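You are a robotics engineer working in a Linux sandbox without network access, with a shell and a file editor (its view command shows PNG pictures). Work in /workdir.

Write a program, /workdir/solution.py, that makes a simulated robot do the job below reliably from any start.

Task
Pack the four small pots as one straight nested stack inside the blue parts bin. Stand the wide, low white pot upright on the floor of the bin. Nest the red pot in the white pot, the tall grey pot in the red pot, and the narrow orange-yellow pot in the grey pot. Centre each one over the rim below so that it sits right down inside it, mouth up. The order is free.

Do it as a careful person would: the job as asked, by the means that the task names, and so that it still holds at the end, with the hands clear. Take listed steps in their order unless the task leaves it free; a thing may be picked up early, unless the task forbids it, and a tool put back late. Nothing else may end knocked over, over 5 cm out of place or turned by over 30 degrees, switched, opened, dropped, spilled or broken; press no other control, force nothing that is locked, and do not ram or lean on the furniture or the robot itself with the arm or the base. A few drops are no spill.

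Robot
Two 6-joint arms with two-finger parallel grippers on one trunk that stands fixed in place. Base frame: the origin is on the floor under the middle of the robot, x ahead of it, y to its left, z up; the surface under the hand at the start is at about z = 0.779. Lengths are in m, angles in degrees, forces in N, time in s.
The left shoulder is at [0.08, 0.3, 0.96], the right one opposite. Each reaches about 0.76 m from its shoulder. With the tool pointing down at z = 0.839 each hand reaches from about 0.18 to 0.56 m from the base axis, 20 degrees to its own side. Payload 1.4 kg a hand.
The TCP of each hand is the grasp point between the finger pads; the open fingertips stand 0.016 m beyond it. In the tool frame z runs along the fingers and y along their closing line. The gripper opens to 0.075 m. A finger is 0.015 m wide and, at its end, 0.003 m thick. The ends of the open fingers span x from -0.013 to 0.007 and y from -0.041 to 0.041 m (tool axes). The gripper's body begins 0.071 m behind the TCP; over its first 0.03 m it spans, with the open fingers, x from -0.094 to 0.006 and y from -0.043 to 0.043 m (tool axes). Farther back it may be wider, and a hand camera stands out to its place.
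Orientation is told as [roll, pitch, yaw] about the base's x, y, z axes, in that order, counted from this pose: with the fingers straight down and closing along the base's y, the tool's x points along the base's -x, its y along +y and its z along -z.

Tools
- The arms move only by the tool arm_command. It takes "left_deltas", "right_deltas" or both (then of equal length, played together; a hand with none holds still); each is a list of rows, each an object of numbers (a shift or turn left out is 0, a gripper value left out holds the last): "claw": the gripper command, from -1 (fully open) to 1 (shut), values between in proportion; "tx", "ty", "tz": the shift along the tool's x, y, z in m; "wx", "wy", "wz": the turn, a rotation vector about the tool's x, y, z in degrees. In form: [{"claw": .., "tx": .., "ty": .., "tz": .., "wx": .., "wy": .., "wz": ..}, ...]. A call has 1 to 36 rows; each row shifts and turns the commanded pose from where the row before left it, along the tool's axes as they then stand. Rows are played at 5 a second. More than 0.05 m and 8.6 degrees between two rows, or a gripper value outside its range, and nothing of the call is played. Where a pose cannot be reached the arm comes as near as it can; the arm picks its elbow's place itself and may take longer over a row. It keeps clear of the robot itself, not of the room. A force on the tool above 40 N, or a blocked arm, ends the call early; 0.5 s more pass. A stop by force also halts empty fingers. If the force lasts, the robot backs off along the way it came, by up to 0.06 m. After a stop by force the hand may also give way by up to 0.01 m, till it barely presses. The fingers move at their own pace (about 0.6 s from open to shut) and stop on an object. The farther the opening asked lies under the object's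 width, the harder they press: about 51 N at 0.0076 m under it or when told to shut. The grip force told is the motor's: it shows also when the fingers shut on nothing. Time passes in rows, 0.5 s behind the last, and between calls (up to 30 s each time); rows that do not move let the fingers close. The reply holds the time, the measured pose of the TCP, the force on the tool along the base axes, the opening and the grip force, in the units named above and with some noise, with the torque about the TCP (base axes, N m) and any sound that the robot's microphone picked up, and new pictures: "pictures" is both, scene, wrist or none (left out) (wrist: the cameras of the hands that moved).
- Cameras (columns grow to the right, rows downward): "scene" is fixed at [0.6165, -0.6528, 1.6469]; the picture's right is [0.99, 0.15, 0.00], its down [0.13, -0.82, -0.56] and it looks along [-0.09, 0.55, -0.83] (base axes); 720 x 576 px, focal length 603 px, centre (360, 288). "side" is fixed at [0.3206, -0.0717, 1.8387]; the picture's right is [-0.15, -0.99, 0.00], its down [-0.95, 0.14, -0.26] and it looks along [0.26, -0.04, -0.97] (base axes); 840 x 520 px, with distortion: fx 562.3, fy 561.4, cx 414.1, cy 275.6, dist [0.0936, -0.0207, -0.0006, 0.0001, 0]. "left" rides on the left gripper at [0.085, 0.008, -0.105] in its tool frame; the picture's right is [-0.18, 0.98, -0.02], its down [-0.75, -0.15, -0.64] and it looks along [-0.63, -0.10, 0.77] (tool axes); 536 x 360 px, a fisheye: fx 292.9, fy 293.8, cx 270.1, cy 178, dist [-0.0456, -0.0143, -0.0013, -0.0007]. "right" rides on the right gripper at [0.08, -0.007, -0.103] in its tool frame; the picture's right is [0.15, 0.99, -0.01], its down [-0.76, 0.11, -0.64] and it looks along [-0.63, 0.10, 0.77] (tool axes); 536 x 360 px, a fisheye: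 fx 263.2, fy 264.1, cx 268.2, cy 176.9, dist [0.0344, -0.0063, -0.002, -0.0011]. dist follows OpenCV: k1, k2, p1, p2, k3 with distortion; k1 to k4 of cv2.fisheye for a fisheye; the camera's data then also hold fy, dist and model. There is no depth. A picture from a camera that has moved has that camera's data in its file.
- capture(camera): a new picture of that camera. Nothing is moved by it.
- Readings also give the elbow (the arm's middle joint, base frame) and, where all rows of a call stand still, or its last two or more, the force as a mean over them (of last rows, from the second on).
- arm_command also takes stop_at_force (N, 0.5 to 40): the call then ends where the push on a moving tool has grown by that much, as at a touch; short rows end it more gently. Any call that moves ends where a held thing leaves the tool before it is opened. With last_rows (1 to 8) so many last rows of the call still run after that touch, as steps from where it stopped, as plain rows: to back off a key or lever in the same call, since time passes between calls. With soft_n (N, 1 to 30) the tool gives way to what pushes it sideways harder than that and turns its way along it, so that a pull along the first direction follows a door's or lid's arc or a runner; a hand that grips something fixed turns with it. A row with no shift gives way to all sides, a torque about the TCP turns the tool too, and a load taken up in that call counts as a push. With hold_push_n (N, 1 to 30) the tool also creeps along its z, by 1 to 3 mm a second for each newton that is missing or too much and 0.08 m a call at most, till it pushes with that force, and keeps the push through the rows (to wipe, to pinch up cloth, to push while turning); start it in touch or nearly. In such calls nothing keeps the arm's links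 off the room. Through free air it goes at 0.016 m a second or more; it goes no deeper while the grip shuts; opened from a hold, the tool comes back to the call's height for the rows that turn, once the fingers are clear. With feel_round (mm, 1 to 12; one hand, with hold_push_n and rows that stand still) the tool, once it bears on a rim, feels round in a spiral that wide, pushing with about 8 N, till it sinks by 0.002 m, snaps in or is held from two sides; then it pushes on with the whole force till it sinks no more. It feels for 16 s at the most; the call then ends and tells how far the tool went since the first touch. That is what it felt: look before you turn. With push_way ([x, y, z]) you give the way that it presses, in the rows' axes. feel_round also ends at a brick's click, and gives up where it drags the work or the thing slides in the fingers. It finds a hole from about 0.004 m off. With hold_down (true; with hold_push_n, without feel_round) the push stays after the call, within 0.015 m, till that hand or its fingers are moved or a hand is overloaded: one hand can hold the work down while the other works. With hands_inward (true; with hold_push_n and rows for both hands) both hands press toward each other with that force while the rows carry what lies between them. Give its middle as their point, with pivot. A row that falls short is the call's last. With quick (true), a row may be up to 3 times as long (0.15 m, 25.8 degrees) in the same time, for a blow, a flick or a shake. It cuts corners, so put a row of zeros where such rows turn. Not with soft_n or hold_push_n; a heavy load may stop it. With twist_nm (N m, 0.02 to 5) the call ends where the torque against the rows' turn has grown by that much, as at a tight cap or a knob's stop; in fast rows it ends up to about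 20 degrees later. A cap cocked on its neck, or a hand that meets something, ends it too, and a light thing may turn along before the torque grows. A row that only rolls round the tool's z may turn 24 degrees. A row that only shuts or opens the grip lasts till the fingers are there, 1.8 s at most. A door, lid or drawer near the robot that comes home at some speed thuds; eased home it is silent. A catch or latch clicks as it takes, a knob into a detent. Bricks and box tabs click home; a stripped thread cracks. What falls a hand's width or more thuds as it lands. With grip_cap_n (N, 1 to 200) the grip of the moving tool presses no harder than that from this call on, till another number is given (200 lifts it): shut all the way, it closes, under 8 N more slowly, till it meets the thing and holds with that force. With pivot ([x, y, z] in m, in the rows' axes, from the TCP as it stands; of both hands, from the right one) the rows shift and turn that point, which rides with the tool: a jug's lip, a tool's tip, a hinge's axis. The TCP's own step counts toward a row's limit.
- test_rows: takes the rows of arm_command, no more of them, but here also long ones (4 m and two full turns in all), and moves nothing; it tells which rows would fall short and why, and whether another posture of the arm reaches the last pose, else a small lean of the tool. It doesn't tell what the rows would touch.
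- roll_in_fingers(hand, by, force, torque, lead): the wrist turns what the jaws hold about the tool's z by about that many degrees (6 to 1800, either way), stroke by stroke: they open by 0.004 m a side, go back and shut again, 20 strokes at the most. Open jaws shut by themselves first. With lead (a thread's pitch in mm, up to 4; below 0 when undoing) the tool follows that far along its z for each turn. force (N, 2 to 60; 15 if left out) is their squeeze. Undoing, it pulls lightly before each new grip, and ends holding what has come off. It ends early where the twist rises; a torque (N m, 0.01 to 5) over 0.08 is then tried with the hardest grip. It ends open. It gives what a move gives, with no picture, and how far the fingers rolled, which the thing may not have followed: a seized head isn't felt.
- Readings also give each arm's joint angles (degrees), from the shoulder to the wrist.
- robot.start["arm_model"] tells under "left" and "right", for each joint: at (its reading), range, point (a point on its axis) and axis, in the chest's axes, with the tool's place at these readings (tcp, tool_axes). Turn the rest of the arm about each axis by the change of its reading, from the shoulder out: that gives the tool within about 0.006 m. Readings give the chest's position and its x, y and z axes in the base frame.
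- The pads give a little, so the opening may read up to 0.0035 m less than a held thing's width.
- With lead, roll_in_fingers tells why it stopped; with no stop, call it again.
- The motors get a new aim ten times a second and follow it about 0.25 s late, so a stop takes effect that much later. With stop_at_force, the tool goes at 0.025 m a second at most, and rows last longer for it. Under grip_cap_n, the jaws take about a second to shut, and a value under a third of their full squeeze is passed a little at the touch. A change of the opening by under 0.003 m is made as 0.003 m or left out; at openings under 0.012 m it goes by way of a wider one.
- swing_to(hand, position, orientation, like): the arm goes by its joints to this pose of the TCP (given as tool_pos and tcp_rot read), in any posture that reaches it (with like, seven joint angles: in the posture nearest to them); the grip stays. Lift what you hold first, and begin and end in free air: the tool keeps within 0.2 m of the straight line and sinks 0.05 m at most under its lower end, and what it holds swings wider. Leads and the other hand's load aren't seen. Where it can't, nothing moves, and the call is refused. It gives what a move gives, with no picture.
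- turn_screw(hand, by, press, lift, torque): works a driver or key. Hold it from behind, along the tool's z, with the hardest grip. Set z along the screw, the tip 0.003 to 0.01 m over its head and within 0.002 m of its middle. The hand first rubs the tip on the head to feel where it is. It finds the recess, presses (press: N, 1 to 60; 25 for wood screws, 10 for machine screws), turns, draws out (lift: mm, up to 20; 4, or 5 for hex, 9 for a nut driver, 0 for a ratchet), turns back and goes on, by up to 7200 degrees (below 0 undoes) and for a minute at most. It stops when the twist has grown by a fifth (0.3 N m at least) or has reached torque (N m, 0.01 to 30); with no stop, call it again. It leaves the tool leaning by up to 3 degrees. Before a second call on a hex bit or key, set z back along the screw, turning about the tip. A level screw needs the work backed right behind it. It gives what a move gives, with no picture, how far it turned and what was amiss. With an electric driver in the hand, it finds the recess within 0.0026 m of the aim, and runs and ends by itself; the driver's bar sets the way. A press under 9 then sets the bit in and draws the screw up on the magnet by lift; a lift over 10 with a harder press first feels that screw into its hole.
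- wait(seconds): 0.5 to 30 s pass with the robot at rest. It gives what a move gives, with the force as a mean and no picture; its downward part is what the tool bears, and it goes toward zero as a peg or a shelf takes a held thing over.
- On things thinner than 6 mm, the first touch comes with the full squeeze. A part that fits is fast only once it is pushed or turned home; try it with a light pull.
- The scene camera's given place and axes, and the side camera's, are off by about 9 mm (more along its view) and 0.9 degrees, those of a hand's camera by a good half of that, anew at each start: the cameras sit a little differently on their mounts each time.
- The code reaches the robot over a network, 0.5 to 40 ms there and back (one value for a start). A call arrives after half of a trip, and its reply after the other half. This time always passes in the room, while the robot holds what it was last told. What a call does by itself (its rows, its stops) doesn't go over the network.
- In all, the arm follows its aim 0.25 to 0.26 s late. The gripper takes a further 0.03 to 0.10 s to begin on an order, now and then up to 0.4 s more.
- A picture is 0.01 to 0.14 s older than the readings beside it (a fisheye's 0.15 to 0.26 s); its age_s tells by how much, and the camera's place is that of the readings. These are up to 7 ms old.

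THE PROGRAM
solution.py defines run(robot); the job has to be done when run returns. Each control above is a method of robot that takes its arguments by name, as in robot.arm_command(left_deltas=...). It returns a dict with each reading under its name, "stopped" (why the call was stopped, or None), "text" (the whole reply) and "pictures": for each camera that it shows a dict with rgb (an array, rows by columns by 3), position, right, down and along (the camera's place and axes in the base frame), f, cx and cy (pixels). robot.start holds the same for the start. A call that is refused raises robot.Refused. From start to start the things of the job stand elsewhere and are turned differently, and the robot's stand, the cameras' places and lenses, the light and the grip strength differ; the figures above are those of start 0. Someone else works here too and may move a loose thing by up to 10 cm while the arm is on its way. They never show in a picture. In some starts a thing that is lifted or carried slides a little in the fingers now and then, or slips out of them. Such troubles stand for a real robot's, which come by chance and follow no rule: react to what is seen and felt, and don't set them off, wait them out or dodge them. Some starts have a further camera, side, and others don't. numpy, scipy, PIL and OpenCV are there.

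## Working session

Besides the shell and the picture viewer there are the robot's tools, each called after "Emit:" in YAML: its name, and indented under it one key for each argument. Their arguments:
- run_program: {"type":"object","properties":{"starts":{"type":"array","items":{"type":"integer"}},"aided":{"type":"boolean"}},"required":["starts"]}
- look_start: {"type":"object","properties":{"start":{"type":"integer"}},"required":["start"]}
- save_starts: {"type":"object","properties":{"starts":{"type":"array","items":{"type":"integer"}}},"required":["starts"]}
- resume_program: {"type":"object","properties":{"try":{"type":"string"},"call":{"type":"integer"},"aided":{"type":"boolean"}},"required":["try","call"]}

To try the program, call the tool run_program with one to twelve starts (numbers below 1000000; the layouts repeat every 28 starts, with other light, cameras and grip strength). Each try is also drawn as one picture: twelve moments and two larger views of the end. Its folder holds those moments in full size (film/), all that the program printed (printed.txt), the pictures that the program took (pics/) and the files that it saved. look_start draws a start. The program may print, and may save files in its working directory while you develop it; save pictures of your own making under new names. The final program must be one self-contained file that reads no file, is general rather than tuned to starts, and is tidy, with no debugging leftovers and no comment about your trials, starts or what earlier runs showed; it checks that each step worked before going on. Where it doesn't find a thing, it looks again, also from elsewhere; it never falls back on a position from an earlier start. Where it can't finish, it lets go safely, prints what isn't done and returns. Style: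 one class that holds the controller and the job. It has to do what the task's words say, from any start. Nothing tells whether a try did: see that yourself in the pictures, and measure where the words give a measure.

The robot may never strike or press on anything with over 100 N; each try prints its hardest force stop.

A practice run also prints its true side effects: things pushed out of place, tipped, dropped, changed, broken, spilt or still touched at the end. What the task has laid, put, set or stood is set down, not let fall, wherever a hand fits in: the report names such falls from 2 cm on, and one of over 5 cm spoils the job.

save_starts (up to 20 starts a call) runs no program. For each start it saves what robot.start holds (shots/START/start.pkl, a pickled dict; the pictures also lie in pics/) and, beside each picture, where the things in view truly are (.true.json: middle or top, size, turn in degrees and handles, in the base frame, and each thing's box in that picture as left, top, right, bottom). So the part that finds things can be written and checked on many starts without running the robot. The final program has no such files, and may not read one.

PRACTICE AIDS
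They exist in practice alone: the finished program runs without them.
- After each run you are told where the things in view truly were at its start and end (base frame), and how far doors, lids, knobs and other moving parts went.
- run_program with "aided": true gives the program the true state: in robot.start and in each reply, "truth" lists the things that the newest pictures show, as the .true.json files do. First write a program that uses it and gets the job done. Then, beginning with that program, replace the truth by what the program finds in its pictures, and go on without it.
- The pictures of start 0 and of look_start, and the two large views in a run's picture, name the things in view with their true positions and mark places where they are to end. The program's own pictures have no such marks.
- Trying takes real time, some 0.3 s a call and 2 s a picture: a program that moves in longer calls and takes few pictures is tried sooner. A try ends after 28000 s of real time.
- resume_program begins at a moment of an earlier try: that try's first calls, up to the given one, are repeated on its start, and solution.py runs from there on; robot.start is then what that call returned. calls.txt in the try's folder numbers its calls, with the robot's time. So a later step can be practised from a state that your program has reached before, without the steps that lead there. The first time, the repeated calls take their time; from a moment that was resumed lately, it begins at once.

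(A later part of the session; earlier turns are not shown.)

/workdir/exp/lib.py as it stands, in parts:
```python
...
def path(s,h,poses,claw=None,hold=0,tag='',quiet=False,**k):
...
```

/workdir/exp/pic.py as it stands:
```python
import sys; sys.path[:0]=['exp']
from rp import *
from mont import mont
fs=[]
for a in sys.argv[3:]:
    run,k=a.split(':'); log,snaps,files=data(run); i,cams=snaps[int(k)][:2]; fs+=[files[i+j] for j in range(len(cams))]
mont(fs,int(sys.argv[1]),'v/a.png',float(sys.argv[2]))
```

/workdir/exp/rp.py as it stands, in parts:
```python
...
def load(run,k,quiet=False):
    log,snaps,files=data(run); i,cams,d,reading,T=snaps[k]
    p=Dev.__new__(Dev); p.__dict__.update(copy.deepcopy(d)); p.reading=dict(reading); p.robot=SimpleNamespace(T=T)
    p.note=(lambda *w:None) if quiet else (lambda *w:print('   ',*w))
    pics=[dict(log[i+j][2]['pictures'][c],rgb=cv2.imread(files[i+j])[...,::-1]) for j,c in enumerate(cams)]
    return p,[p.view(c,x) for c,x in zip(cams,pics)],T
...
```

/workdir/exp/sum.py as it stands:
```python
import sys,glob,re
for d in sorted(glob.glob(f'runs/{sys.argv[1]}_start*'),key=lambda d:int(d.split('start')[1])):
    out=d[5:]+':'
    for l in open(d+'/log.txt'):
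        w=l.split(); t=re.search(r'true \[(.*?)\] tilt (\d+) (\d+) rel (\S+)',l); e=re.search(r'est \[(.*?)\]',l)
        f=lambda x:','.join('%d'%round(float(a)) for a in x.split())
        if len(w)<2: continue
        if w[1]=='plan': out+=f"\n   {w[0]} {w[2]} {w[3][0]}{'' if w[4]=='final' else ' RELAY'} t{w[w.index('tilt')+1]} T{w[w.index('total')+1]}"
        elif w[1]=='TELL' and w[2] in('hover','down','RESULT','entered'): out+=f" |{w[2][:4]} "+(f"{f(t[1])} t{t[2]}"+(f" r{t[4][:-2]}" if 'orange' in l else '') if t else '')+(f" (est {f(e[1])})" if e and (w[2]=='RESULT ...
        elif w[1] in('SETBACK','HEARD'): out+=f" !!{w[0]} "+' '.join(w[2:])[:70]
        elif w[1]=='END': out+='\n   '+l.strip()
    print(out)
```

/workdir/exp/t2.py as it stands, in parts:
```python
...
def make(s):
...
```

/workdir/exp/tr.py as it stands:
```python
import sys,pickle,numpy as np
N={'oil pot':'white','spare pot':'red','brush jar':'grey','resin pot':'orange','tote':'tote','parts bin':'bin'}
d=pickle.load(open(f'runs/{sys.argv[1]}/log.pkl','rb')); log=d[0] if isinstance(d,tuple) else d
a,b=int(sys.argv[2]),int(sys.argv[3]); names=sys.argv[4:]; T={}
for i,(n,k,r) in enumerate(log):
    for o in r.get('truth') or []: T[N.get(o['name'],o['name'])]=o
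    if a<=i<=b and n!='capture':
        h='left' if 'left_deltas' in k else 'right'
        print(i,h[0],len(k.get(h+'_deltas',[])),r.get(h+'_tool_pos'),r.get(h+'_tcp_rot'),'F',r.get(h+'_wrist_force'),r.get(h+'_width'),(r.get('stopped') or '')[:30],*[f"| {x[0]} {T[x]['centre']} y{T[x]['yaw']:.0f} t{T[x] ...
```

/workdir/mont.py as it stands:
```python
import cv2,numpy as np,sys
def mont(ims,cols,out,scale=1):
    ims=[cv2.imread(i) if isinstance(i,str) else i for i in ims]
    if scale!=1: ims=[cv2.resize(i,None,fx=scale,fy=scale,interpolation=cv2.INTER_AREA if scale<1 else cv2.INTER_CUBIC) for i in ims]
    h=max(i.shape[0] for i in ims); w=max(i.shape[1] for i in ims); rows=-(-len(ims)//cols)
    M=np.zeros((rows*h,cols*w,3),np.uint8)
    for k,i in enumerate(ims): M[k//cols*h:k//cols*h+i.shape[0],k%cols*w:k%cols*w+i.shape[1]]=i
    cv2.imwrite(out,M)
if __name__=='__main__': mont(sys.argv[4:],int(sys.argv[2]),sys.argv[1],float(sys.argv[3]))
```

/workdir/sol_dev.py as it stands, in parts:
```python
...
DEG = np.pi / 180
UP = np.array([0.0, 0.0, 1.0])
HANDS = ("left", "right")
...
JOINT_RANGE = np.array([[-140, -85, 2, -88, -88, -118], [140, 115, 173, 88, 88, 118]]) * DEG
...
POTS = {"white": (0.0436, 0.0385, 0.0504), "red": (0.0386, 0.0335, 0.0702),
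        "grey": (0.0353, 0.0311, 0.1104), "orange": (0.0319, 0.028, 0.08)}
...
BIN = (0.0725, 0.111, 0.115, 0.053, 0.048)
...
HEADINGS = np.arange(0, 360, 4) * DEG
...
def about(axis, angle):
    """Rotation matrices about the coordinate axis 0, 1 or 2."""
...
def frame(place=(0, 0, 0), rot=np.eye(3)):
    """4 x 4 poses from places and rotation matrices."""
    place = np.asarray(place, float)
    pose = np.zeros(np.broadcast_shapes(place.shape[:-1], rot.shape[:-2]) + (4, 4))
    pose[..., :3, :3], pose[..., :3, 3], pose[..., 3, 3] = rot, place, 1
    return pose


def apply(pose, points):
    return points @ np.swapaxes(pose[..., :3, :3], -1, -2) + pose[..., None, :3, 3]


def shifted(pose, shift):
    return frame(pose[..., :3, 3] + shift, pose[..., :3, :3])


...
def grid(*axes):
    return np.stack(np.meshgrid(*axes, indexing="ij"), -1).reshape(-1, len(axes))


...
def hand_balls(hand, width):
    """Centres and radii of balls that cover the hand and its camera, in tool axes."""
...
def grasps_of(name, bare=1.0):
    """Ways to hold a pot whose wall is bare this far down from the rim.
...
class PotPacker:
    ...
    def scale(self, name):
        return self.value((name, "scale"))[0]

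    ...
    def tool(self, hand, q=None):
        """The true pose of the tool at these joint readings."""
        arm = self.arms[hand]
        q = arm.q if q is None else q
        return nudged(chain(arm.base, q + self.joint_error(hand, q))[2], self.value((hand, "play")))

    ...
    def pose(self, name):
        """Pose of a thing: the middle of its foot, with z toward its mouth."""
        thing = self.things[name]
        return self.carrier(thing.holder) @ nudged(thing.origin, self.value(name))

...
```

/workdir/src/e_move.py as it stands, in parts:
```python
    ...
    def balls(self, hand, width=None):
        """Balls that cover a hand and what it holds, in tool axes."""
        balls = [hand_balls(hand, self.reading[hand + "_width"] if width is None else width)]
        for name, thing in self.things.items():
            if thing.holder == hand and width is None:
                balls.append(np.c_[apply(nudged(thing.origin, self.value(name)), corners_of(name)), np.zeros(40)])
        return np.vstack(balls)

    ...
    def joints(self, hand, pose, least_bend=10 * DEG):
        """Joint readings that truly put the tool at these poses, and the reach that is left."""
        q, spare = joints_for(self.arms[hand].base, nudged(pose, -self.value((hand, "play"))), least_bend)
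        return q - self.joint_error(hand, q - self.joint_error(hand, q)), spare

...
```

```bash
cd /workdir && python3 exp/sum.py 012
```

```text
012_start2:
   #16 white l t23 T0.4 |down 11,-9,7 t1 |RESU 11,-10,2 t0 (est 16,-14,5)
   #62 red l t30 T0.6 |hove -5,-1,61 t3 |ente -4,0,37 t3 |down 0,1,13 t3 |RESU 0,0,4 t0 (est 0,0,2)
   #116 grey l t57 T1.9 |hove 1,0,80 t0 |ente 0,-1,55 t1 |down 2,1,29 t2 |RESU 2,0,24 t2 (est 2,0,21)
   #161 orange l t48 T1.1 |hove 2,2,118 t0 r4 |ente 1,2,93 t0 r4 |down 1,1,46 t0 r4 |RESU 0,0,20 t1 r1 (est 2,0,20)
   #205 END cpu 76 pics 114 clock 254
012_start4:
   #10 white l t43 T4.8 |down 9,-14,4 t3 |RESU 9,-15,2 t0 (est 9,-16,3)
   #53 red r t37 T1.3 |hove -2,-2,59 t1 |ente -2,-1,33 t1 |down -1,0,4 t2 |RESU 0,0,3 t0 (est 2,-2,3)
   #103 grey r t69 T4.2 |hove 1,1,77 t1 |ente 1,1,55 t1 |down 1,1,28 t1 |RESU 2,1,24 t1 (est 3,1,24)
   #153 orange l t73 T18.3 |hove 0,-1,117 t1 r17 |ente 0,-1,94 t1 r17 |down 1,0,60 t3 r-18 |RESU 1,0,41 t1 r-18 (est 0,-2,41)
   #200 orange r RELAY t48 T2.2 |down 1,1,41 t2 r-18 |RESU 1,1,41 t2 r-18 (est 9,6,38)
   #226 orange r RELAY t48 T2.3 |down 0,0,40 t1 r-2 |RESU 0,0,21 t2 r0 (est 2,0,19) |RESU 1,1,22 t2 (est 3,1,21) !!#294 not found: orange |RESU 0,0,21 t2 r0 (est 3,1,21) |RESU 1,1,22 t2 (est 1,2,21) !!#340 not found: orange |RESU 0,0,21 t2 r0 (est 4,2,21) |RESU 1,1,22 t2 (est 3,1,21) !!#386 not found: orange |RESU 0,0,21 t2 r0 (est 4,1,21) |RESU 1,1,22 t2 (est 0,2,21) !!#432 not found: orange |RESU 0,0,21 t2 r0 (est 4,1,21) |RESU 1,1,22 t2 (est 3,2,20) !!#478 not found: orange |RESU 0,0,21 t2 r0 (est 4,2,21) |RESU 1,1,22 t2 (est 1,2,20) !!#524 not found: orange |RESU 0,0,21 t2 r0 (est 3,1,21) |RESU 1,1,22 t2 (est 0,0,20) !!#570 not found: orange |RESU 0,0,21 t2 r0 (est 4,1,23) |RESU 1,1,22 t2 (est 0,2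,20) !!#616 not found: orange |RESU 0,0,21 t2 r0 (est 3,1,23) |RESU 1,1,22 t2 (est 3,2,20) !!#662 not found: orange |RESU 0,0,21 t2 r0 (est 3,2,20) |RESU 1,1,22 t2 (est 3,1,21) !!#708 not found: orange |RESU 0,0,21 t2 r0 (est 2,1,20) |RESU 1,1,22 t2 (est 3,1,20) !!#754 not found: orange |RESU 0,0,21 t2 r0 (est 3,1,20) |RESU 1,1,22 t2 (est 1,0,20) !!#800 not found: orange |RESU 0,0,21 t2 r0 (est 4,1,22) |RESU 1,1,22 t2 (est 0,1,20) !!#846 not found: orange |RESU 0,0,21 t2 r0 (est 3,1,22) |RESU 1,1,22 t2 (est 3,2,20) !!#892 not found: orange
   #894 END cpu 156 pics 568 clock 884
012_start9:
   #10 white r t31 T1.9 |down 17,3,3 t3 |RESU 17,3,1 t0 (est 14,2,4)
   #54 red r t30 T0.6 !!#58 the red pot is no longer where it was |RESU 17,3,1 t0 (est 14,2,3)
   #70 red r t30 T0.7 |hove 1,3,57 t1 |ente 0,3,33 t1 |down 1,-1,6 t0 |RESU 0,0,4 t0 (est 0,0,4)
   #116 grey r t43 T1.0 |hove 3,3,78 t0 |ente 10,3,68 t4 |hove 3,4,77 t0 |ente 13,2,69 t4 |hove 5,2,79 t1 |ente 2,3,52 t1 |down -1,1,24 t1 |RESU -1,1,24 t1 (est -1,1,22)
   #192 orange r t73 T6.4 |hove 1,2,114 t1 r-17 |ente 2,1,93 t1 r-18 |down 0,1,51 t1 r-17 |RESU 0,1,41 t1 r-17 (est 0,0,38)
   #236 orange r RELAY t30 T0.7 |down 2,0,40 t4 r1 |RESU 1,0,20 t2 r0 (est 0,1,19)
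   #262 END cpu 76 pics 144 clock 304
012_start13:
   #10 white r RELAY t53 T6.7 |down -66,-164,0 t1
   #40 white r t23 T1.3 |down -1,2,4 t1 |RESU 0,2,3 t0 (est 0,1,5)
   #79 red r t37 T0.8 |hove -2,0,55 t1 |ente -2,-1,34 t1 |down 0,0,5 t1 |RESU 0,0,4 t0 (est 0,-1,4)
   #127 grey r t61 T2.4 |hove 0,1,77 t1 |ente 1,1,55 t1 |down -1,1,27 t1 |RESU -1,1,24 t1 (est 0,1,23)
   #179 orange l t69 T4.0 |hove -2,0,118 t1 r-1 |ente -1,1,94 t1 r-1 |down -1,1,48 t1 r-1 |RESU 0,0,20 t2 r0 (est 0,1,18)
   #222 END cpu 85 pics 116 clock 288
012_start14:
   #10 white l t67tip T12.8 !!#21 the fingers did not get round the white pot
   #33 white l t72tip T16.5 !!#44 the fingers did not get round the white pot
   #56 white l t72tip T17.1 !!#67 the fingers did not get round the white pot
   #76 white l t72tip T16.8 !!#87 the fingers did not get round the white pot
   #96 white l t72tip T21.7 !!#115 the left hand fell short |down -157,-129,-1 t0
   #135 white r t31 T0.8 |down -16,6,6 t1 |RESU -17,8,3 t0 (est -17,8,4)
   #173 red r t37 T0.8 |hove 0,-2,53 t1 |ente 0,-1,33 t1 |down 0,1,4 t1 |RESU 0,0,4 t0 (est 0,0,4)
   #221 grey r t43 T1.0 |hove 0,0,77 t0 |ente 1,-1,54 t0 |down 0,-1,25 t0 |RESU 0,0,24 t0 (est 0,0,24)
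   #273 orange r t65 T3.8 |hove 0,1,115 t0 r-14 |ente 0,1,94 t0 r-14 |down 1,0,46 t1 r-15 |RESU 1,0,40 t1 r-15 (est 4,0,38)
   #319 orange r RELAY t43 T1.9 |down 0,0,41 t2 r5 |RESU 1,0,21 t2 r1 (est 1,-1,19)
   #344 END cpu 150 pics 163 clock 529
012_start15:
   #10 white l t53 T44.1 |down -21,-13,5 t2 |RESU -21,-14,2 t0 (est -21,-14,3)
   #51 red l t57 T14.3 |hove -1,-1,58 t2 |ente -2,-3,35 t2 |down 0,0,5 t2 |RESU 0,0,4 t0 (est 0,6,5)
   #105 grey r RELAY t65 T10.5 !!#109 the grey pot is no longer where it was |RESU 0,0,4 t0 (est -8,4,4)
   #123 grey r RELAY t57 T9.1 |down -141,-121,-8 t1 |RESU 0,0,4 t0 (est -1,1,4)
   #158 grey l t65 T3.2 |hove 0,1,83 t1 |ente 1,-1,59 t0 |down 0,-1,24 t1 |RESU 0,-1,24 t1 (est 1,-1,26)
   #214 orange l t69 T3.5 |hove 0,-1,117 t0 r-2 |ente 1,0,95 t1 r-2 |down 1,1,45 t1 r-1 |RESU 0,0,20 t2 r-1 (est 3,-1,24)
   #256 END cpu 66 pics 139 clock 308
012_start16:
   #10 white l RELAY t48 T7.5 |down -78,202,2 t0
   #39 white r t23 T2.2 |down 4,4,10 t1 |RESU 6,3,5 t0 (est 6,3,6)
   #83 red r t37 T0.8 |hove -1,0,62 t1 |ente 0,1,38 t1 |down 0,0,6 t1 |RESU 0,0,4 t0 (est -1,-1,4)
   #135 grey r t48 T1.2 |hove 1,0,78 t1 |ente 0,-1,53 t0 |down -1,0,28 t0 |RESU -1,-1,23 t1 (est 0,0,23)
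   #192 orange l t73 T12.3 !!#200 the orange pot is no longer where it was |RESU -1,-1,23 t1 (est 0,0,23)
   #214 orange l t73 T16.4 |hove 0,-1,123 t0 r-5 |ente 0,-1,95 t0 r-5 |down -1,0,53 t1 r-5 |RESU 0,0,20 t1 r-2 (est -2,0,23)
   #258 END cpu 85 pics 136 clock 326
012_start17:
   #10 white r t37 T1.0 !!#14 the white pot is no longer where it was
   #23 white l t43 T1.3 |down 1,13,2 t1 |RESU -14,28,1 t0 (est -14,27,3)
   #73 red r t22 T0.3 |hove 0,1,56 t2 |ente 0,1,35 t2 |down 0,1,5 t1 |RESU 0,0,4 t0 (est 0,0,4)
   #121 grey r t30 T0.5 |hove -1,3,75 t1 |ente -1,3,54 t1 |down 0,1,26 t1 |RESU -1,1,24 t1 (est 0,0,23)
   #167 orange r t48 T3.5 |hove -1,4,117 t2 r-1 |ente -1,4,93 t2 r-2 |down 0,0,44 t2 r-1 |RESU 0,0,20 t1 r0 (est -1,1,19)
   #209 END cpu 109 pics 109 clock 297
012_start19:
   #10 white l t37 T2.3 |down 1,-14,2 t2 |RESU 1,-14,1 t0 (est 0,-14,3)
   #56 red r t37 T0.7 |hove -1,-2,56 t1 |ente 0,-1,33 t1 |down 1,-1,6 t1 |RESU 0,0,4 t0 (est 0,1,4)
   #102 grey r t57 T2.6 |hove -1,-1,77 t2 |ente 0,0,56 t1 |down 1,0,26 t1 |RESU 1,0,24 t1 (est 1,0,24)
   #159 orange r t73 T5.1 |hove 0,1,118 t1 r-16 |ente -1,2,95 t0 r-17 |down 0,-1,46 t2 r-16 |RESU 0,0,40 t2 r-16 (est 7,-4,38)
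   #201 orange r RELAY t37 T1.0 !!#233 the fingers missed the orange pot |RESU 0,0,20 t2 r-2 (est 2,0,13) |RESU 2,1,22 t2 (est 3,3,28) !!#280 not found: orange |RESU 0,0,20 t2 r-2 (est 3,1,16) |RESU 2,1,22 t2 (est 1,1,20) !!#326 not found: orange |RESU 0,0,20 t2 r-2 (est 0,0,22)
   #333 END cpu 81 pics 178 clock 391
012_start20:
   #10 white l t53 T49.1 |down -9,25,58 t4 !!#40 the white pot does not come down |down -39,47,63 t8 !!#50 the white pot does not come down |down -36,47,7 t10 !!#60 the white pot does not come down |down -46,41,8 t7 !!#72 the white pot does not come down !!#76 thud
   #77 END cpu 23 pics 26 clock 120
012_start21:
   #10 white l t43 T3.2 |down 3,-33,8 t3 |RESU 3,-34,4 t0 (est 2,-36,7)
   #55 red r t57 T2.5 |hove 0,-3,56 t1 |ente 0,-2,35 t1 |down 2,0,10 t6 |RESU 0,0,4 t0 (est 0,1,4)
   #102 grey r t69 T3.4 |hove -1,-1,79 t1 |ente 1,-1,57 t1 |down 0,0,29 t0 |RESU 0,0,24 t0 (est 0,2,22)
   #147 orange l t69 T4.6 |hove 1,0,118 t1 r-11 |ente 1,0,94 t1 r-11 |down 0,-1,46 t1 r-10 |RESU 0,0,20 t1 r1 (est 4,1,22)
   #190 END cpu 62 pics 102 clock 245
012_start22:
   #10 white l t23 T0.6 |down 8,-14,3 t1 |RESU 8,-14,2 t0 (est 8,-16,4)
   #49 red l t30 T0.5 |hove -2,1,58 t0 |ente -2,1,36 t0 |down 0,-1,9 t0 |RESU 0,0,4 t0 (est 0,2,3)
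   #98 grey l t48 T1.4 |hove 0,-2,77 t0 |ente 1,-2,55 t0 |down 0,0,28 t0 |RESU 0,0,24 t0 (est -1,3,21)
   #144 orange l t48 T1.5 |hove 0,0,115 t1 r-13 |ente 0,0,90 t1 r-13 |down 1,0,45 t0 r-12 |RESU 1,0,38 t0 r-12 (est 5,1,34)
   #183 orange l RELAY t30 T0.6 |down 0,0,41 t3 r6 |RESU 0,0,20 t2 r2 (est -1,-1,21)
   #205 END cpu 67 pics 113 clock 249
```

View /workdir/runs/012_start20/film.png

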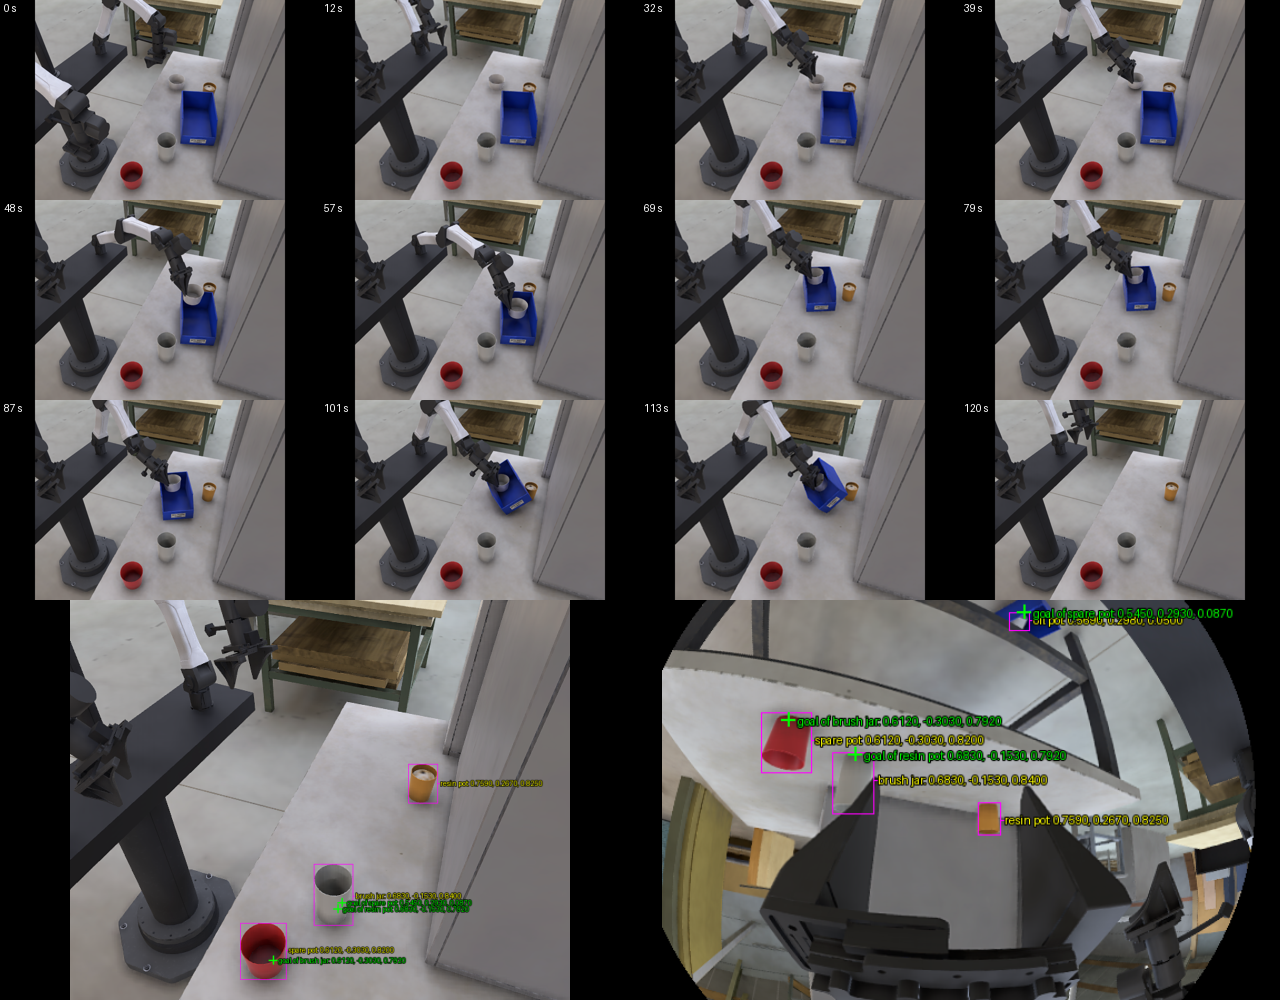

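```bash
cd /workdir && export OMP_NUM_THREADS=1 && grep -v "fit " runs/012_start20/log.txt | sed -n 1,75p | cut -c1-230; python3 exp/tr.py 012_start20 24 50 white bin
```

```text
#6 LOOK 0 ('scene', 'side', 'left', 'right') survey step
#10   chk bin sc+ si+ le+ ri+ err [-6.7  5.2  7.3] tilt 0.0/0
#10 find red [ 0.606 -0.299  0.794] 1.2538622748426076 0.09620504620330232
#10   chk red sc+ si+ le+ ri+ err [0.4 0.1 5.7] tilt 0.0/0
#10 find orange [0.751 0.259 0.791] 0.8974818631716208 0.3443949794747032
#10   chk orange sc+ siX le+ ri+ err [ 2.  -0.5  4.5] tilt 0.0/0
#10 find grey [ 0.684 -0.153  0.79 ] 1.9228299823806716 0.7295547472195317
#10   chk grey sc+ si+ le+ ri+ err [ 1.  -2.8  3.6] tilt 0.0/0
#10 find white [0.565 0.282 0.789] 1.6533986580800273 0.5747242660155485
#10   chk white sc+ si+ le+ ri+ err [1.4 0.2 2.4] tilt 0.0/0
#10 edge 6.607582833345407 5.0 0.4653802263170689 deepest 0.38552522599240086
#10 spot [-1.     0.667  0.   ] 129.21965091862796
#10 plan white left final tilt 53 side -1 gcost 0.9 pick 1.0 total 49.1 direct 49.1
#11 LOOK 1 ('left', 'scene', 'side') approach pick
#14   chk white le+ sc+ si+ err [-1.1  2.3  1.1] tilt 0.0/0
#14 settle [ -0.6   7.2 -27. ]
#15 settle [ 0.2  0.6 -0.4]
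#15 LOOK 2 ('left',) approach pick
#16   chk white le+ err [-2.7  2.2  1.1] tilt 0.0/0
#16 settle [-1.5  0.6 -0.6]
#16 settle [ -1.5   0.6 -26.6]
#17 settle [ 0.3 -0.3 -0.1]
#18 settle [ 0.  0. 18.]
#19 settle [ 3.4 -0.7  6.2]
#19 LOOK 3 ('left', 'scene', 'side') watch pick
#22   chk bin le+ sc+ si+ err [ 1.4  3.6 -0.4] tilt 0.0/0
#22   chk white le+ sc+ si+ err [0.2 2.4 1.9] tilt 1.6/2
#22 TELL lifted white est [-191.5  224.7   12.5] true [-190.  226.   10.] tilt 2 0 rel 3.0 bin [0.747, 0.054, 0.843] F [0.2, -0.3, -3.6] w 0.0028 q [ -7.  27. 119. -18.   2.   7.]
#23 settle [31.3 -9.5 12.2]
#24 settle [23.9 -8.8 15.2]
#25 settle [25.8 -8.6  9.5]
#25 LOOK 4 ('left', 'scene', 'side') watch stand
#28   chk bin le+ sc+ si+ err [ 0.3  2.8 -1.1] tilt 0.0/0
#28   chk white le+ sc+ si+ err [-0.1  3.2 -1.1] tilt 1.7/2
#28 settle [22.3 -9.  14. ]
#29 settle [16.8 -5.9  7.6]
#30 settle [18.7 -6.3  4. ]
#30 settle [ 18.7  -6.3 -96. ]
#31 settle [ 10.1  -3.4 -64.4]
#32 settle [  4.3  -1.2 -26.4]
#33 settle [ -8.4   3.1 -21.6]
#33 LOOK 5 ('left', 'scene', 'side') watch stand
#36   chk bin le+ sc+ si+ err [-1.1  2.5 -0.7] tilt 0.0/0
#36   chk white le. sc+ si+ err [-1.6  3.6  0.4] tilt 3.2/3
#36 settle [-11.6   1.1 -23.3]
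#37 settle [-11.9   2.3 -21.4]
#38 settle [-12.5   3.1 -21.1]
#38 settle [-12.5   3.1 -51.1]
#39 settle [-13.9   3.7 -51. ]
#40 settle [-14.    3.9 -50.7]
#40 TELL down white est [-9.5 23.4 55.8] true [-9. 25. 58.] tilt 4 0 rel 7.0 bin [0.748, 0.052, 0.843] F [-6.7, 2.8, 5.0] w 0.0028 q [-19.  69.  33.  22.  16.  21.]
#40 SETBACK the white pot does not come down
#41 settle [-24.1  10.5 -35.7]
#42 settle [-22.3   9.2 -34.3]
#43 settle [-22.2   8.3 -33.4]
#43 LOOK 6 ('left', 'scene', 'side') watch stand
#46   chk bin leX scX siX err [ 143.9 -149.4   -0.8] tilt 0.0/0
#46   chk white leX sc+ si+ err [-3.3  4.9 -1. ] tilt 4.7/6
#46 settle [-25.4   9.3 -36. ]
#47 settle [-24.6   6.5 -35.2]
#48 settle [-24.3   6.1 -35. ]
#48 settle [-24.3   6.1 -60. ]
#49 settle [-23.9   5.8 -59.8]
#50 settle [-23.5   5.4 -59.4]
#50 TELL down white est [-189.8  205.    60.4] true [-39.  47.  63.] tilt 8 0 rel -6.0 bin [0.6, 0.209, 0.843] F [-0.1, -0.9, 12.7] w 0.0028 q [-11.  20. 123. -22.  -3.   7.]
#50 SETBACK the white pot does not come down
#51 settle [-28.6  -7.8 -32.6]
#52 settle [-22.   -3.5 -31.8]
#53 settle [-25.2   0.3 -32.1]
#53 LOOK 7 ('left', 'scene', 'side') watch stand
#56   chk bin leX scX siX err [137.8 -89.3  -3.8] tilt 0.0/3
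#56   chk white leX sc+ si+ err [-3.4  3.6 -0.4] tilt 7.6/8
#56 settle [-29.2  -4.4 -37.1]
#57 settle [-3. 12. -8.]
#58 settle [-6.3  8.3 -8.2]
24 l 6 [0.6765, 0.0635, 0.9548] [10.5, -51.6, -52.6] F [-4.7, 0.9, -1.3] 0.0028  | w [0.705, 0.089, 0.927] y171 t2 | b [0.747, 0.054, 0.843] y20 t0
25 l 6 [0.6744, 0.0635, 0.9605] [10.5, -51.7, -52.9] F [0.5, -1.1, -2.4] 0.0028  | w [0.703, 0.089, 0.932] y171 t2 | b [0.746, 0.054, 0.843] y20 t0
29 l 6 [0.6789, 0.0607, 0.9663] [12.2, -53.3, -53.7] F [-6.0, 1.3, -2.2] 0.0028  | w [0.709, 0.088, 0.939] y172 t0 | b [0.746, 0.054, 0.843] y20 t0
30 l 5 [0.6778, 0.0608, 0.9699] [11.8, -52.8, -53.3] F [-5.0, 1.6, -0.8] 0.0028  | w [0.708, 0.089, 0.943] y172 t0 | b [0.746, 0.054, 0.843] y20 t0
31 l 6 [0.687, 0.0579, 0.9385] [11.5, -52.7, -53.1] F [1.0, 0.2, 0.5] 0.0028  | w [0.717, 0.085, 0.911] y172 t1 | b [0.746, 0.054, 0.843] y20 t0
32 l 6 [0.6938, 0.0554, 0.9008] [10.9, -52.1, -52.8] F [-1.3, 0.8, 0.1] 0.0028  | w [0.723, 0.083, 0.873] y171 t1 | b [0.746, 0.054, 0.843] y20 t0
33 l 6 [0.7037, 0.0521, 0.8948] [15.1, -55.0, -56.4] F [6.6, -0.9, 1.4] 0.0028  | w [0.735, 0.079, 0.868] y171 t3 | b [0.746, 0.054, 0.843] y20 t0
37 l 6 [0.7042, 0.0511, 0.8929] [15.2, -55.3, -56.3] F [-6.6, 3.7, 2.3] 0.0028  | w [0.736, 0.079, 0.868] y172 t3 | b [0.746, 0.053, 0.843] y21 t0
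38 l 5 [0.7053, 0.0504, 0.8928] [14.9, -55.4, -55.9] F [4.0, -0.5, 4.7] 0.0028  | w [0.737, 0.078, 0.868] y172 t3 | b [0.746, 0.053, 0.843] y21 t0
39 l 6 [0.7063, 0.0499, 0.8924] [16.0, -55.9, -56.7] F [3.8, -0.5, 6.4] 0.0028  | w [0.739, 0.078, 0.869] y172 t4 | b [0.747, 0.052, 0.843] y21 t0
40 l 6 [0.7066, 0.0495, 0.8919] [16.3, -55.6, -57.1] F [-6.7, 2.8, 5.0] 0.0028  | w [0.739, 0.077, 0.869] y172 t4 | b [0.748, 0.052, 0.843] y21 t0
41 l 22 [0.5482, 0.2157, 0.8961] [12.8, -57.9, -23.2] F [3.3, -1.4, 5.7] 0.0028  | w [0.562, 0.252, 0.874] y-158 t6 | b [0.602, 0.205, 0.843] y28 t0
42 l 6 [0.5474, 0.2168, 0.8948] [12.4, -56.9, -22.8] F [1.1, -1.9, 8.9] 0.0028  | w [0.561, 0.253, 0.873] y-158 t5 | b [0.601, 0.205, 0.843] y28 t0
43 l 6 [0.5472, 0.2177, 0.8939] [12.5, -57.0, -22.8] F [0.4, -2.0, 8.4] 0.0028  | w [0.561, 0.253, 0.873] y-158 t6 | b [0.601, 0.206, 0.843] y28 t0
47 l 6 [0.5453, 0.2206, 0.893] [13.2, -58.6, -23.2] F [2.5, -2.6, 10.1] 0.0028  | w [0.561, 0.256, 0.873] y-157 t8 | b [0.6, 0.208, 0.842] y28 t0
48 l 6 [0.5449, 0.2207, 0.8927] [14.0, -58.8, -23.8] F [1.2, -1.5, 10.6] 0.0028  | w [0.561, 0.256, 0.874] y-157 t8 | b [0.6, 0.209, 0.843] y29 t0
49 l 6 [0.5446, 0.2211, 0.8925] [14.0, -58.8, -23.8] F [3.7, -1.7, 11.6] 0.0028  | w [0.561, 0.256, 0.874] y-157 t8 | b [0.6, 0.209, 0.843] y29 t0
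50 l 6 [0.5445, 0.2213, 0.8921] [14.1, -58.7, -23.7] F [-0.1, -0.9, 12.7] 0.0028  | w [0.561, 0.256, 0.874] y-157 t8 | b [0.6, 0.209, 0.843] y29 t0
```

```bash
cd /workdir && export OMP_NUM_THREADS=1
cat > exp/t4.py <<'E'
import sys; sys.path[:0]=['exp','.']
from t2 import *
def need(p,poses,balls,margin):
    c=apply(np.linalg.inv(p.pose('bin'))@poses,balls[:,:3]); w,l,h,f,s=np.array(BIN)*p.scale('bin'); r=balls[:,3]
    d=np.abs(np.maximum(np.abs(c[...,0])-w,np.abs(c[...,1])-l)+.0025)-.0025-margin
    top=np.interp(c[...,1]+r+margin,[-l,s-l],[f,h])
    return np.where(d<r,top-c[...,2]+np.sqrt(np.maximum(r*r-np.maximum(d,0)**2,0)),-1).max(-1)
for s in sys.argv[1:]:
    p=make(s)
    for gap in (.016,.008):
      room=p.scale("bin")*np.array(BIN[:2])-POTS["white"][0]-gap
      local=grid(np.linspace(-1,1,3),np.linspace(-1,1,7),[0]); spots=apply(p.pose("bin"),local*[*room,0])
      print('start',s,'gap',gap,'scale %.2f'%p.scale('bin'))
      for name,z,top,lean in (('white',.004,.03,0),('white',.004,.03,20),('white',.004,.03,35),('red',.008,.061,0)):
        best=np.full(len(spots),1.); info=[None]*len(spots)
        for hand in HANDS:
          for g in grasps_of(name):
            if g.take is not g.leave: continue
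            hinge=frame([0,-g.side*POTS[name][1],0]); hold=hinge@frame(rot=about(0,g.side*lean*DEG))@np.linalg.inv(hinge)@g.leave
            poses=frame(spots+z*UP)[:,None]@frame(rot=about(2,HEADINGS))@hold
            q,spare=p.joints(hand,shifted(poses,(top-z)*UP)); ok=(spare>.003)&(np.minimum(q-JOINT_RANGE[0],JOINT_RANGE[1]-q).min(-1)>5*DEG)
            n=np.ones(ok.shape); n[ok]=need(p,poses[ok],hand_balls(hand,g.free),.004)
            for i in np.flatnonzero(n.min(1)<best): best[i]=n[i].min(); info[i]=(hand,round(np.arccos(-g.take[2,2])/DEG),g.side,round(HEADINGS[n[i].argmin()]/DEG))
        print('  ',name,lean,np.minimum(best*1e3,99).round().astype(int).reshape(3,7).tolist(),info[best.argmin()])
E
python3 exp/t4.py 20 15 4
```

```text
start 20 gap 0.016 scale 0.99
   white 0 [[99, 37, 34, 34, 33, 46, 55], [99, 99, 37, 37, 35, 46, 51], [99, 99, 99, 38, 40, 44, 46]] ('left', 57, 1, 12)
   white 20 [[99, 99, 24, 21, 16, 11, 12], [99, 99, 99, 17, 12, 12, 9], [99, 99, 99, 99, 12, 11, 8]] ('left', 61, -1, 4)
   white 35 [[99, 16, 3, -1, 3, 0, 2], [99, 99, -2, -4, -2, 4, 0], [99, 99, 99, -6, -10, 5, 5]] ('left', 61, -1, 4)
   red 0 [[99, 99, 14, 14, 13, 24, 30], [99, 99, 99, 16, 16, 18, 26], [99, 99, 99, 13, 16, 19, 22]] ('left', 61, 1, 0)
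start 20 gap 0.008 scale 0.99
   white 0 [[51, 37, 31, 30, 33, 51, 56], [99, 99, 37, 37, 35, 51, 49], [99, 99, 99, 41, 43, 43, 39]] ('left', 57, 1, 356)
   white 20 [[99, 99, 28, 20, 15, 11, 18], [99, 99, 99, 17, 13, 12, 10], [99, 99, 99, 99, 9, 6, 8]] ('left', 65, -1, 356)
   white 35 [[99, 19, 6, -1, 4, 0, 6], [99, 99, 4, -4, 3, 5, 0], [99, 99, 99, -7, -12, 5, 4]] ('left', 65, -1, 12)
   red 0 [[99, 44, 15, 12, 13, 28, 32], [99, 99, 99, 16, 16, 24, 26], [99, 99, 99, 99, 19, 19, 16]] ('left', 61, 1, 352)
start 15 gap 0.016 scale 1.01
   white 0 [[99, 99, 61, 23, 24, 21, 25], [99, 99, 61, 26, 21, 28, 39], [99, 76, 44, 23, 21, 21, 30]] ('left', 48, 1, 8)
   white 20 [[99, 99, 53, 20, -22, -2, 2], [99, 99, 21, 16, -22, -6, 1], [99, 99, 27, 13, -22, -6, -3]] ('left', 53, -1, 344)
   white 35 [[99, 37, 10, -3, -30, -15, -2], [99, 22, -2, -17, -15, -7, -2], [99, 7, -10, -18, -22, -7, -2]] ('left', 48, -1, 0)
   red 0 [[99, 99, 48, 10, 5, 5, -1], [99, 99, 48, 10, 4, -1, 16], [99, 98, 38, 15, 4, 5, 10]] ('left', 48, 1, 344)
start 15 gap 0.008 scale 1.01
   white 0 [[99, 99, 99, 23, 21, 16, 22], [99, 99, 62, 26, 21, 29, 41], [99, 99, 39, 20, 21, 21, 33]] ('left', 43, 1, 0)
   white 20 [[99, 99, 92, 21, -15, -2, 8], [99, 99, 35, 16, -22, -6, 6], [99, 99, 32, 14, -22, 0, 8]] ('left', 53, -1, 0)
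   white 35 [[99, 99, 31, -3, -36, -9, -2], [99, 36, -2, -17, -10, -7, -2], [99, 6, -3, -17, -22, -7, 5]] ('left', 48, -1, 356)
   red 0 [[99, 99, 93, 10, -6, -1, 4], [99, 99, 82, 10, 4, 6, 16], [99, 99, 22, 13, -13, 5, 14]] ('left', 57, -1, 348)
start 4 gap 0.016 scale 1.02
   white 0 [[-14, -14, -14, -26, -14, -14, -14], [-22, -22, -22, -32, -8, 4, 0], [-3, -22, -22, -32, -10, -3, 1]] ('right', 23, -1, 316)
   white 20 [[-90, -29, -29, -36, -38, -50, -61], [-26, -24, -24, -45, -48, -50, -61], [-82, -9, -14, -30, -44, -54, -59]] ('right', 57, 1, 28)
   white 35 [[-44, -61, -64, -64, -63, -42, -42], [-56, -69, -69, -61, -43, -23, -20], [-69, -69, -69, -64, -44, -30, -17]] ('right', 6, 1, 288)
   red 0 [[-35, -35, -35, -35, -36, -35, -35], [-30, -24, -33, -39, -35, -18, -15], [-45, -23, -28, -43, -40, -23, -23]] ('right', 65, 1, 80)
start 4 gap 0.008 scale 1.02
   white 0 [[-24, -6, -6, -20, -20, -8, -6], [-25, -22, -22, -32, -5, 4, 0], [-2, -14, -14, -32, -20, -6, 0]] ('right', 23, -1, 308)
   white 20 [[-90, -31, -24, -30, -38, -53, -38], [-142, -24, -24, -45, -48, -55, -63], [-90, -7, -7, -30, -38, -62, -31]] ('right', 43, 1, 32)
   white 35 [[-45, -50, -66, -66, -50, -54, -66], [-49, -69, -69, -61, -35, -20, -18], [-56, -69, -69, -69, -45, -37, -15]] ('right', 6, 1, 296)
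   red 0 [[-80, -20, -19, -27, -39, -43, -26], [-77, -23, -33, -39, -22, -16, -16], [-37, -19, -32, -32, -43, -39, -24]] ('right', 61, 1, 64)
```

```bash
cd /workdir && export OMP_NUM_THREADS=1 && python3 - <<'E'
import sys; sys.path[:0]=['exp']
from rp import *
p,_,_=load('012_start20',5,True)
for m in pickle.load(open('runs/012_start20/moves.pkl','rb')):
    if m[0] in(23,41): print(np.c_[(m[2]/DEG).round(),p.tool('left',m[2])[:,:3,3]])
E
python3 exp/pic.py 3 0.8 012_start20:5 012_start20:6
```

```text
[[ -7.     27.    119.    -18.      2.      7.      0.547   0.243   0.845]
 [ -7.     25.    118.    -16.      2.      7.      0.547   0.243   0.855]
 [ -8.     27.    113.    -12.      3.      8.      0.561   0.226   0.866]
 [-10.     28.    107.     -8.      4.      9.      0.574   0.209   0.877]
 [-11.     30.    101.     -4.      5.     11.      0.588   0.192   0.888]
 [-12.     30.     90.      8.      6.     12.      0.602   0.175   0.939]
 [-13.     32.     80.     15.      8.     13.      0.616   0.157   0.959]
 [-14.     37.     71.     20.      9.     14.      0.63    0.14    0.97 ]
 [-15.     41.     61.     26.     11.     16.      0.644   0.123   0.981]
 [-16.     48.     49.     31.     12.     17.      0.657   0.106   0.982]
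 [-17.     56.     34.     38.     14.     18.      0.67    0.089   0.983]
 [-18.     57.     34.     38.     15.     20.      0.668   0.077   0.976]
 [-18.     57.     34.     38.     17.     22.      0.665   0.066   0.97 ]
 [-18.     59.     34.     36.     17.     22.      0.671   0.064   0.954]]
[[-19.     69.     33.     22.     16.     21.      0.706   0.049   0.886]
 [-19.     67.     33.     24.     16.     21.      0.702   0.05    0.905]
 [-19.     65.     33.     26.     16.     21.      0.697   0.052   0.924]
 [-19.     63.     33.     28.     16.     21.      0.692   0.053   0.942]
 [-19.     61.     33.     30.     16.     21.      0.687   0.055   0.959]
 [-19.     60.     33.     31.     16.     21.      0.684   0.056   0.967]
 [-18.     59.     33.     32.     14.     20.      0.685   0.066   0.972]
 [-18.     51.     48.     25.     12.     18.      0.673   0.081   0.971]
 [-17.     45.     60.     20.     10.     17.      0.657   0.097   0.969]
 [-17.     39.     68.     18.      8.     15.      0.641   0.113   0.976]
 [-16.     34.     76.     15.      6.     14.      0.624   0.129   0.974]
 [-15.     30.     83.     12.      5.     13.      0.608   0.145   0.971]
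 [-15.     26.     91.      8.      3.     11.      0.592   0.161   0.959]
 [-14.     31.    107.    -12.      1.     10.      0.575   0.177   0.866]
 [-13.     28.    113.    -14.     -0.      9.      0.559   0.193   0.864]
 [-12.     25.    118.    -15.     -2.      7.      0.543   0.21    0.861]
 [-11.     22.    122.    -17.     -3.      6.      0.526   0.226   0.859]]
```

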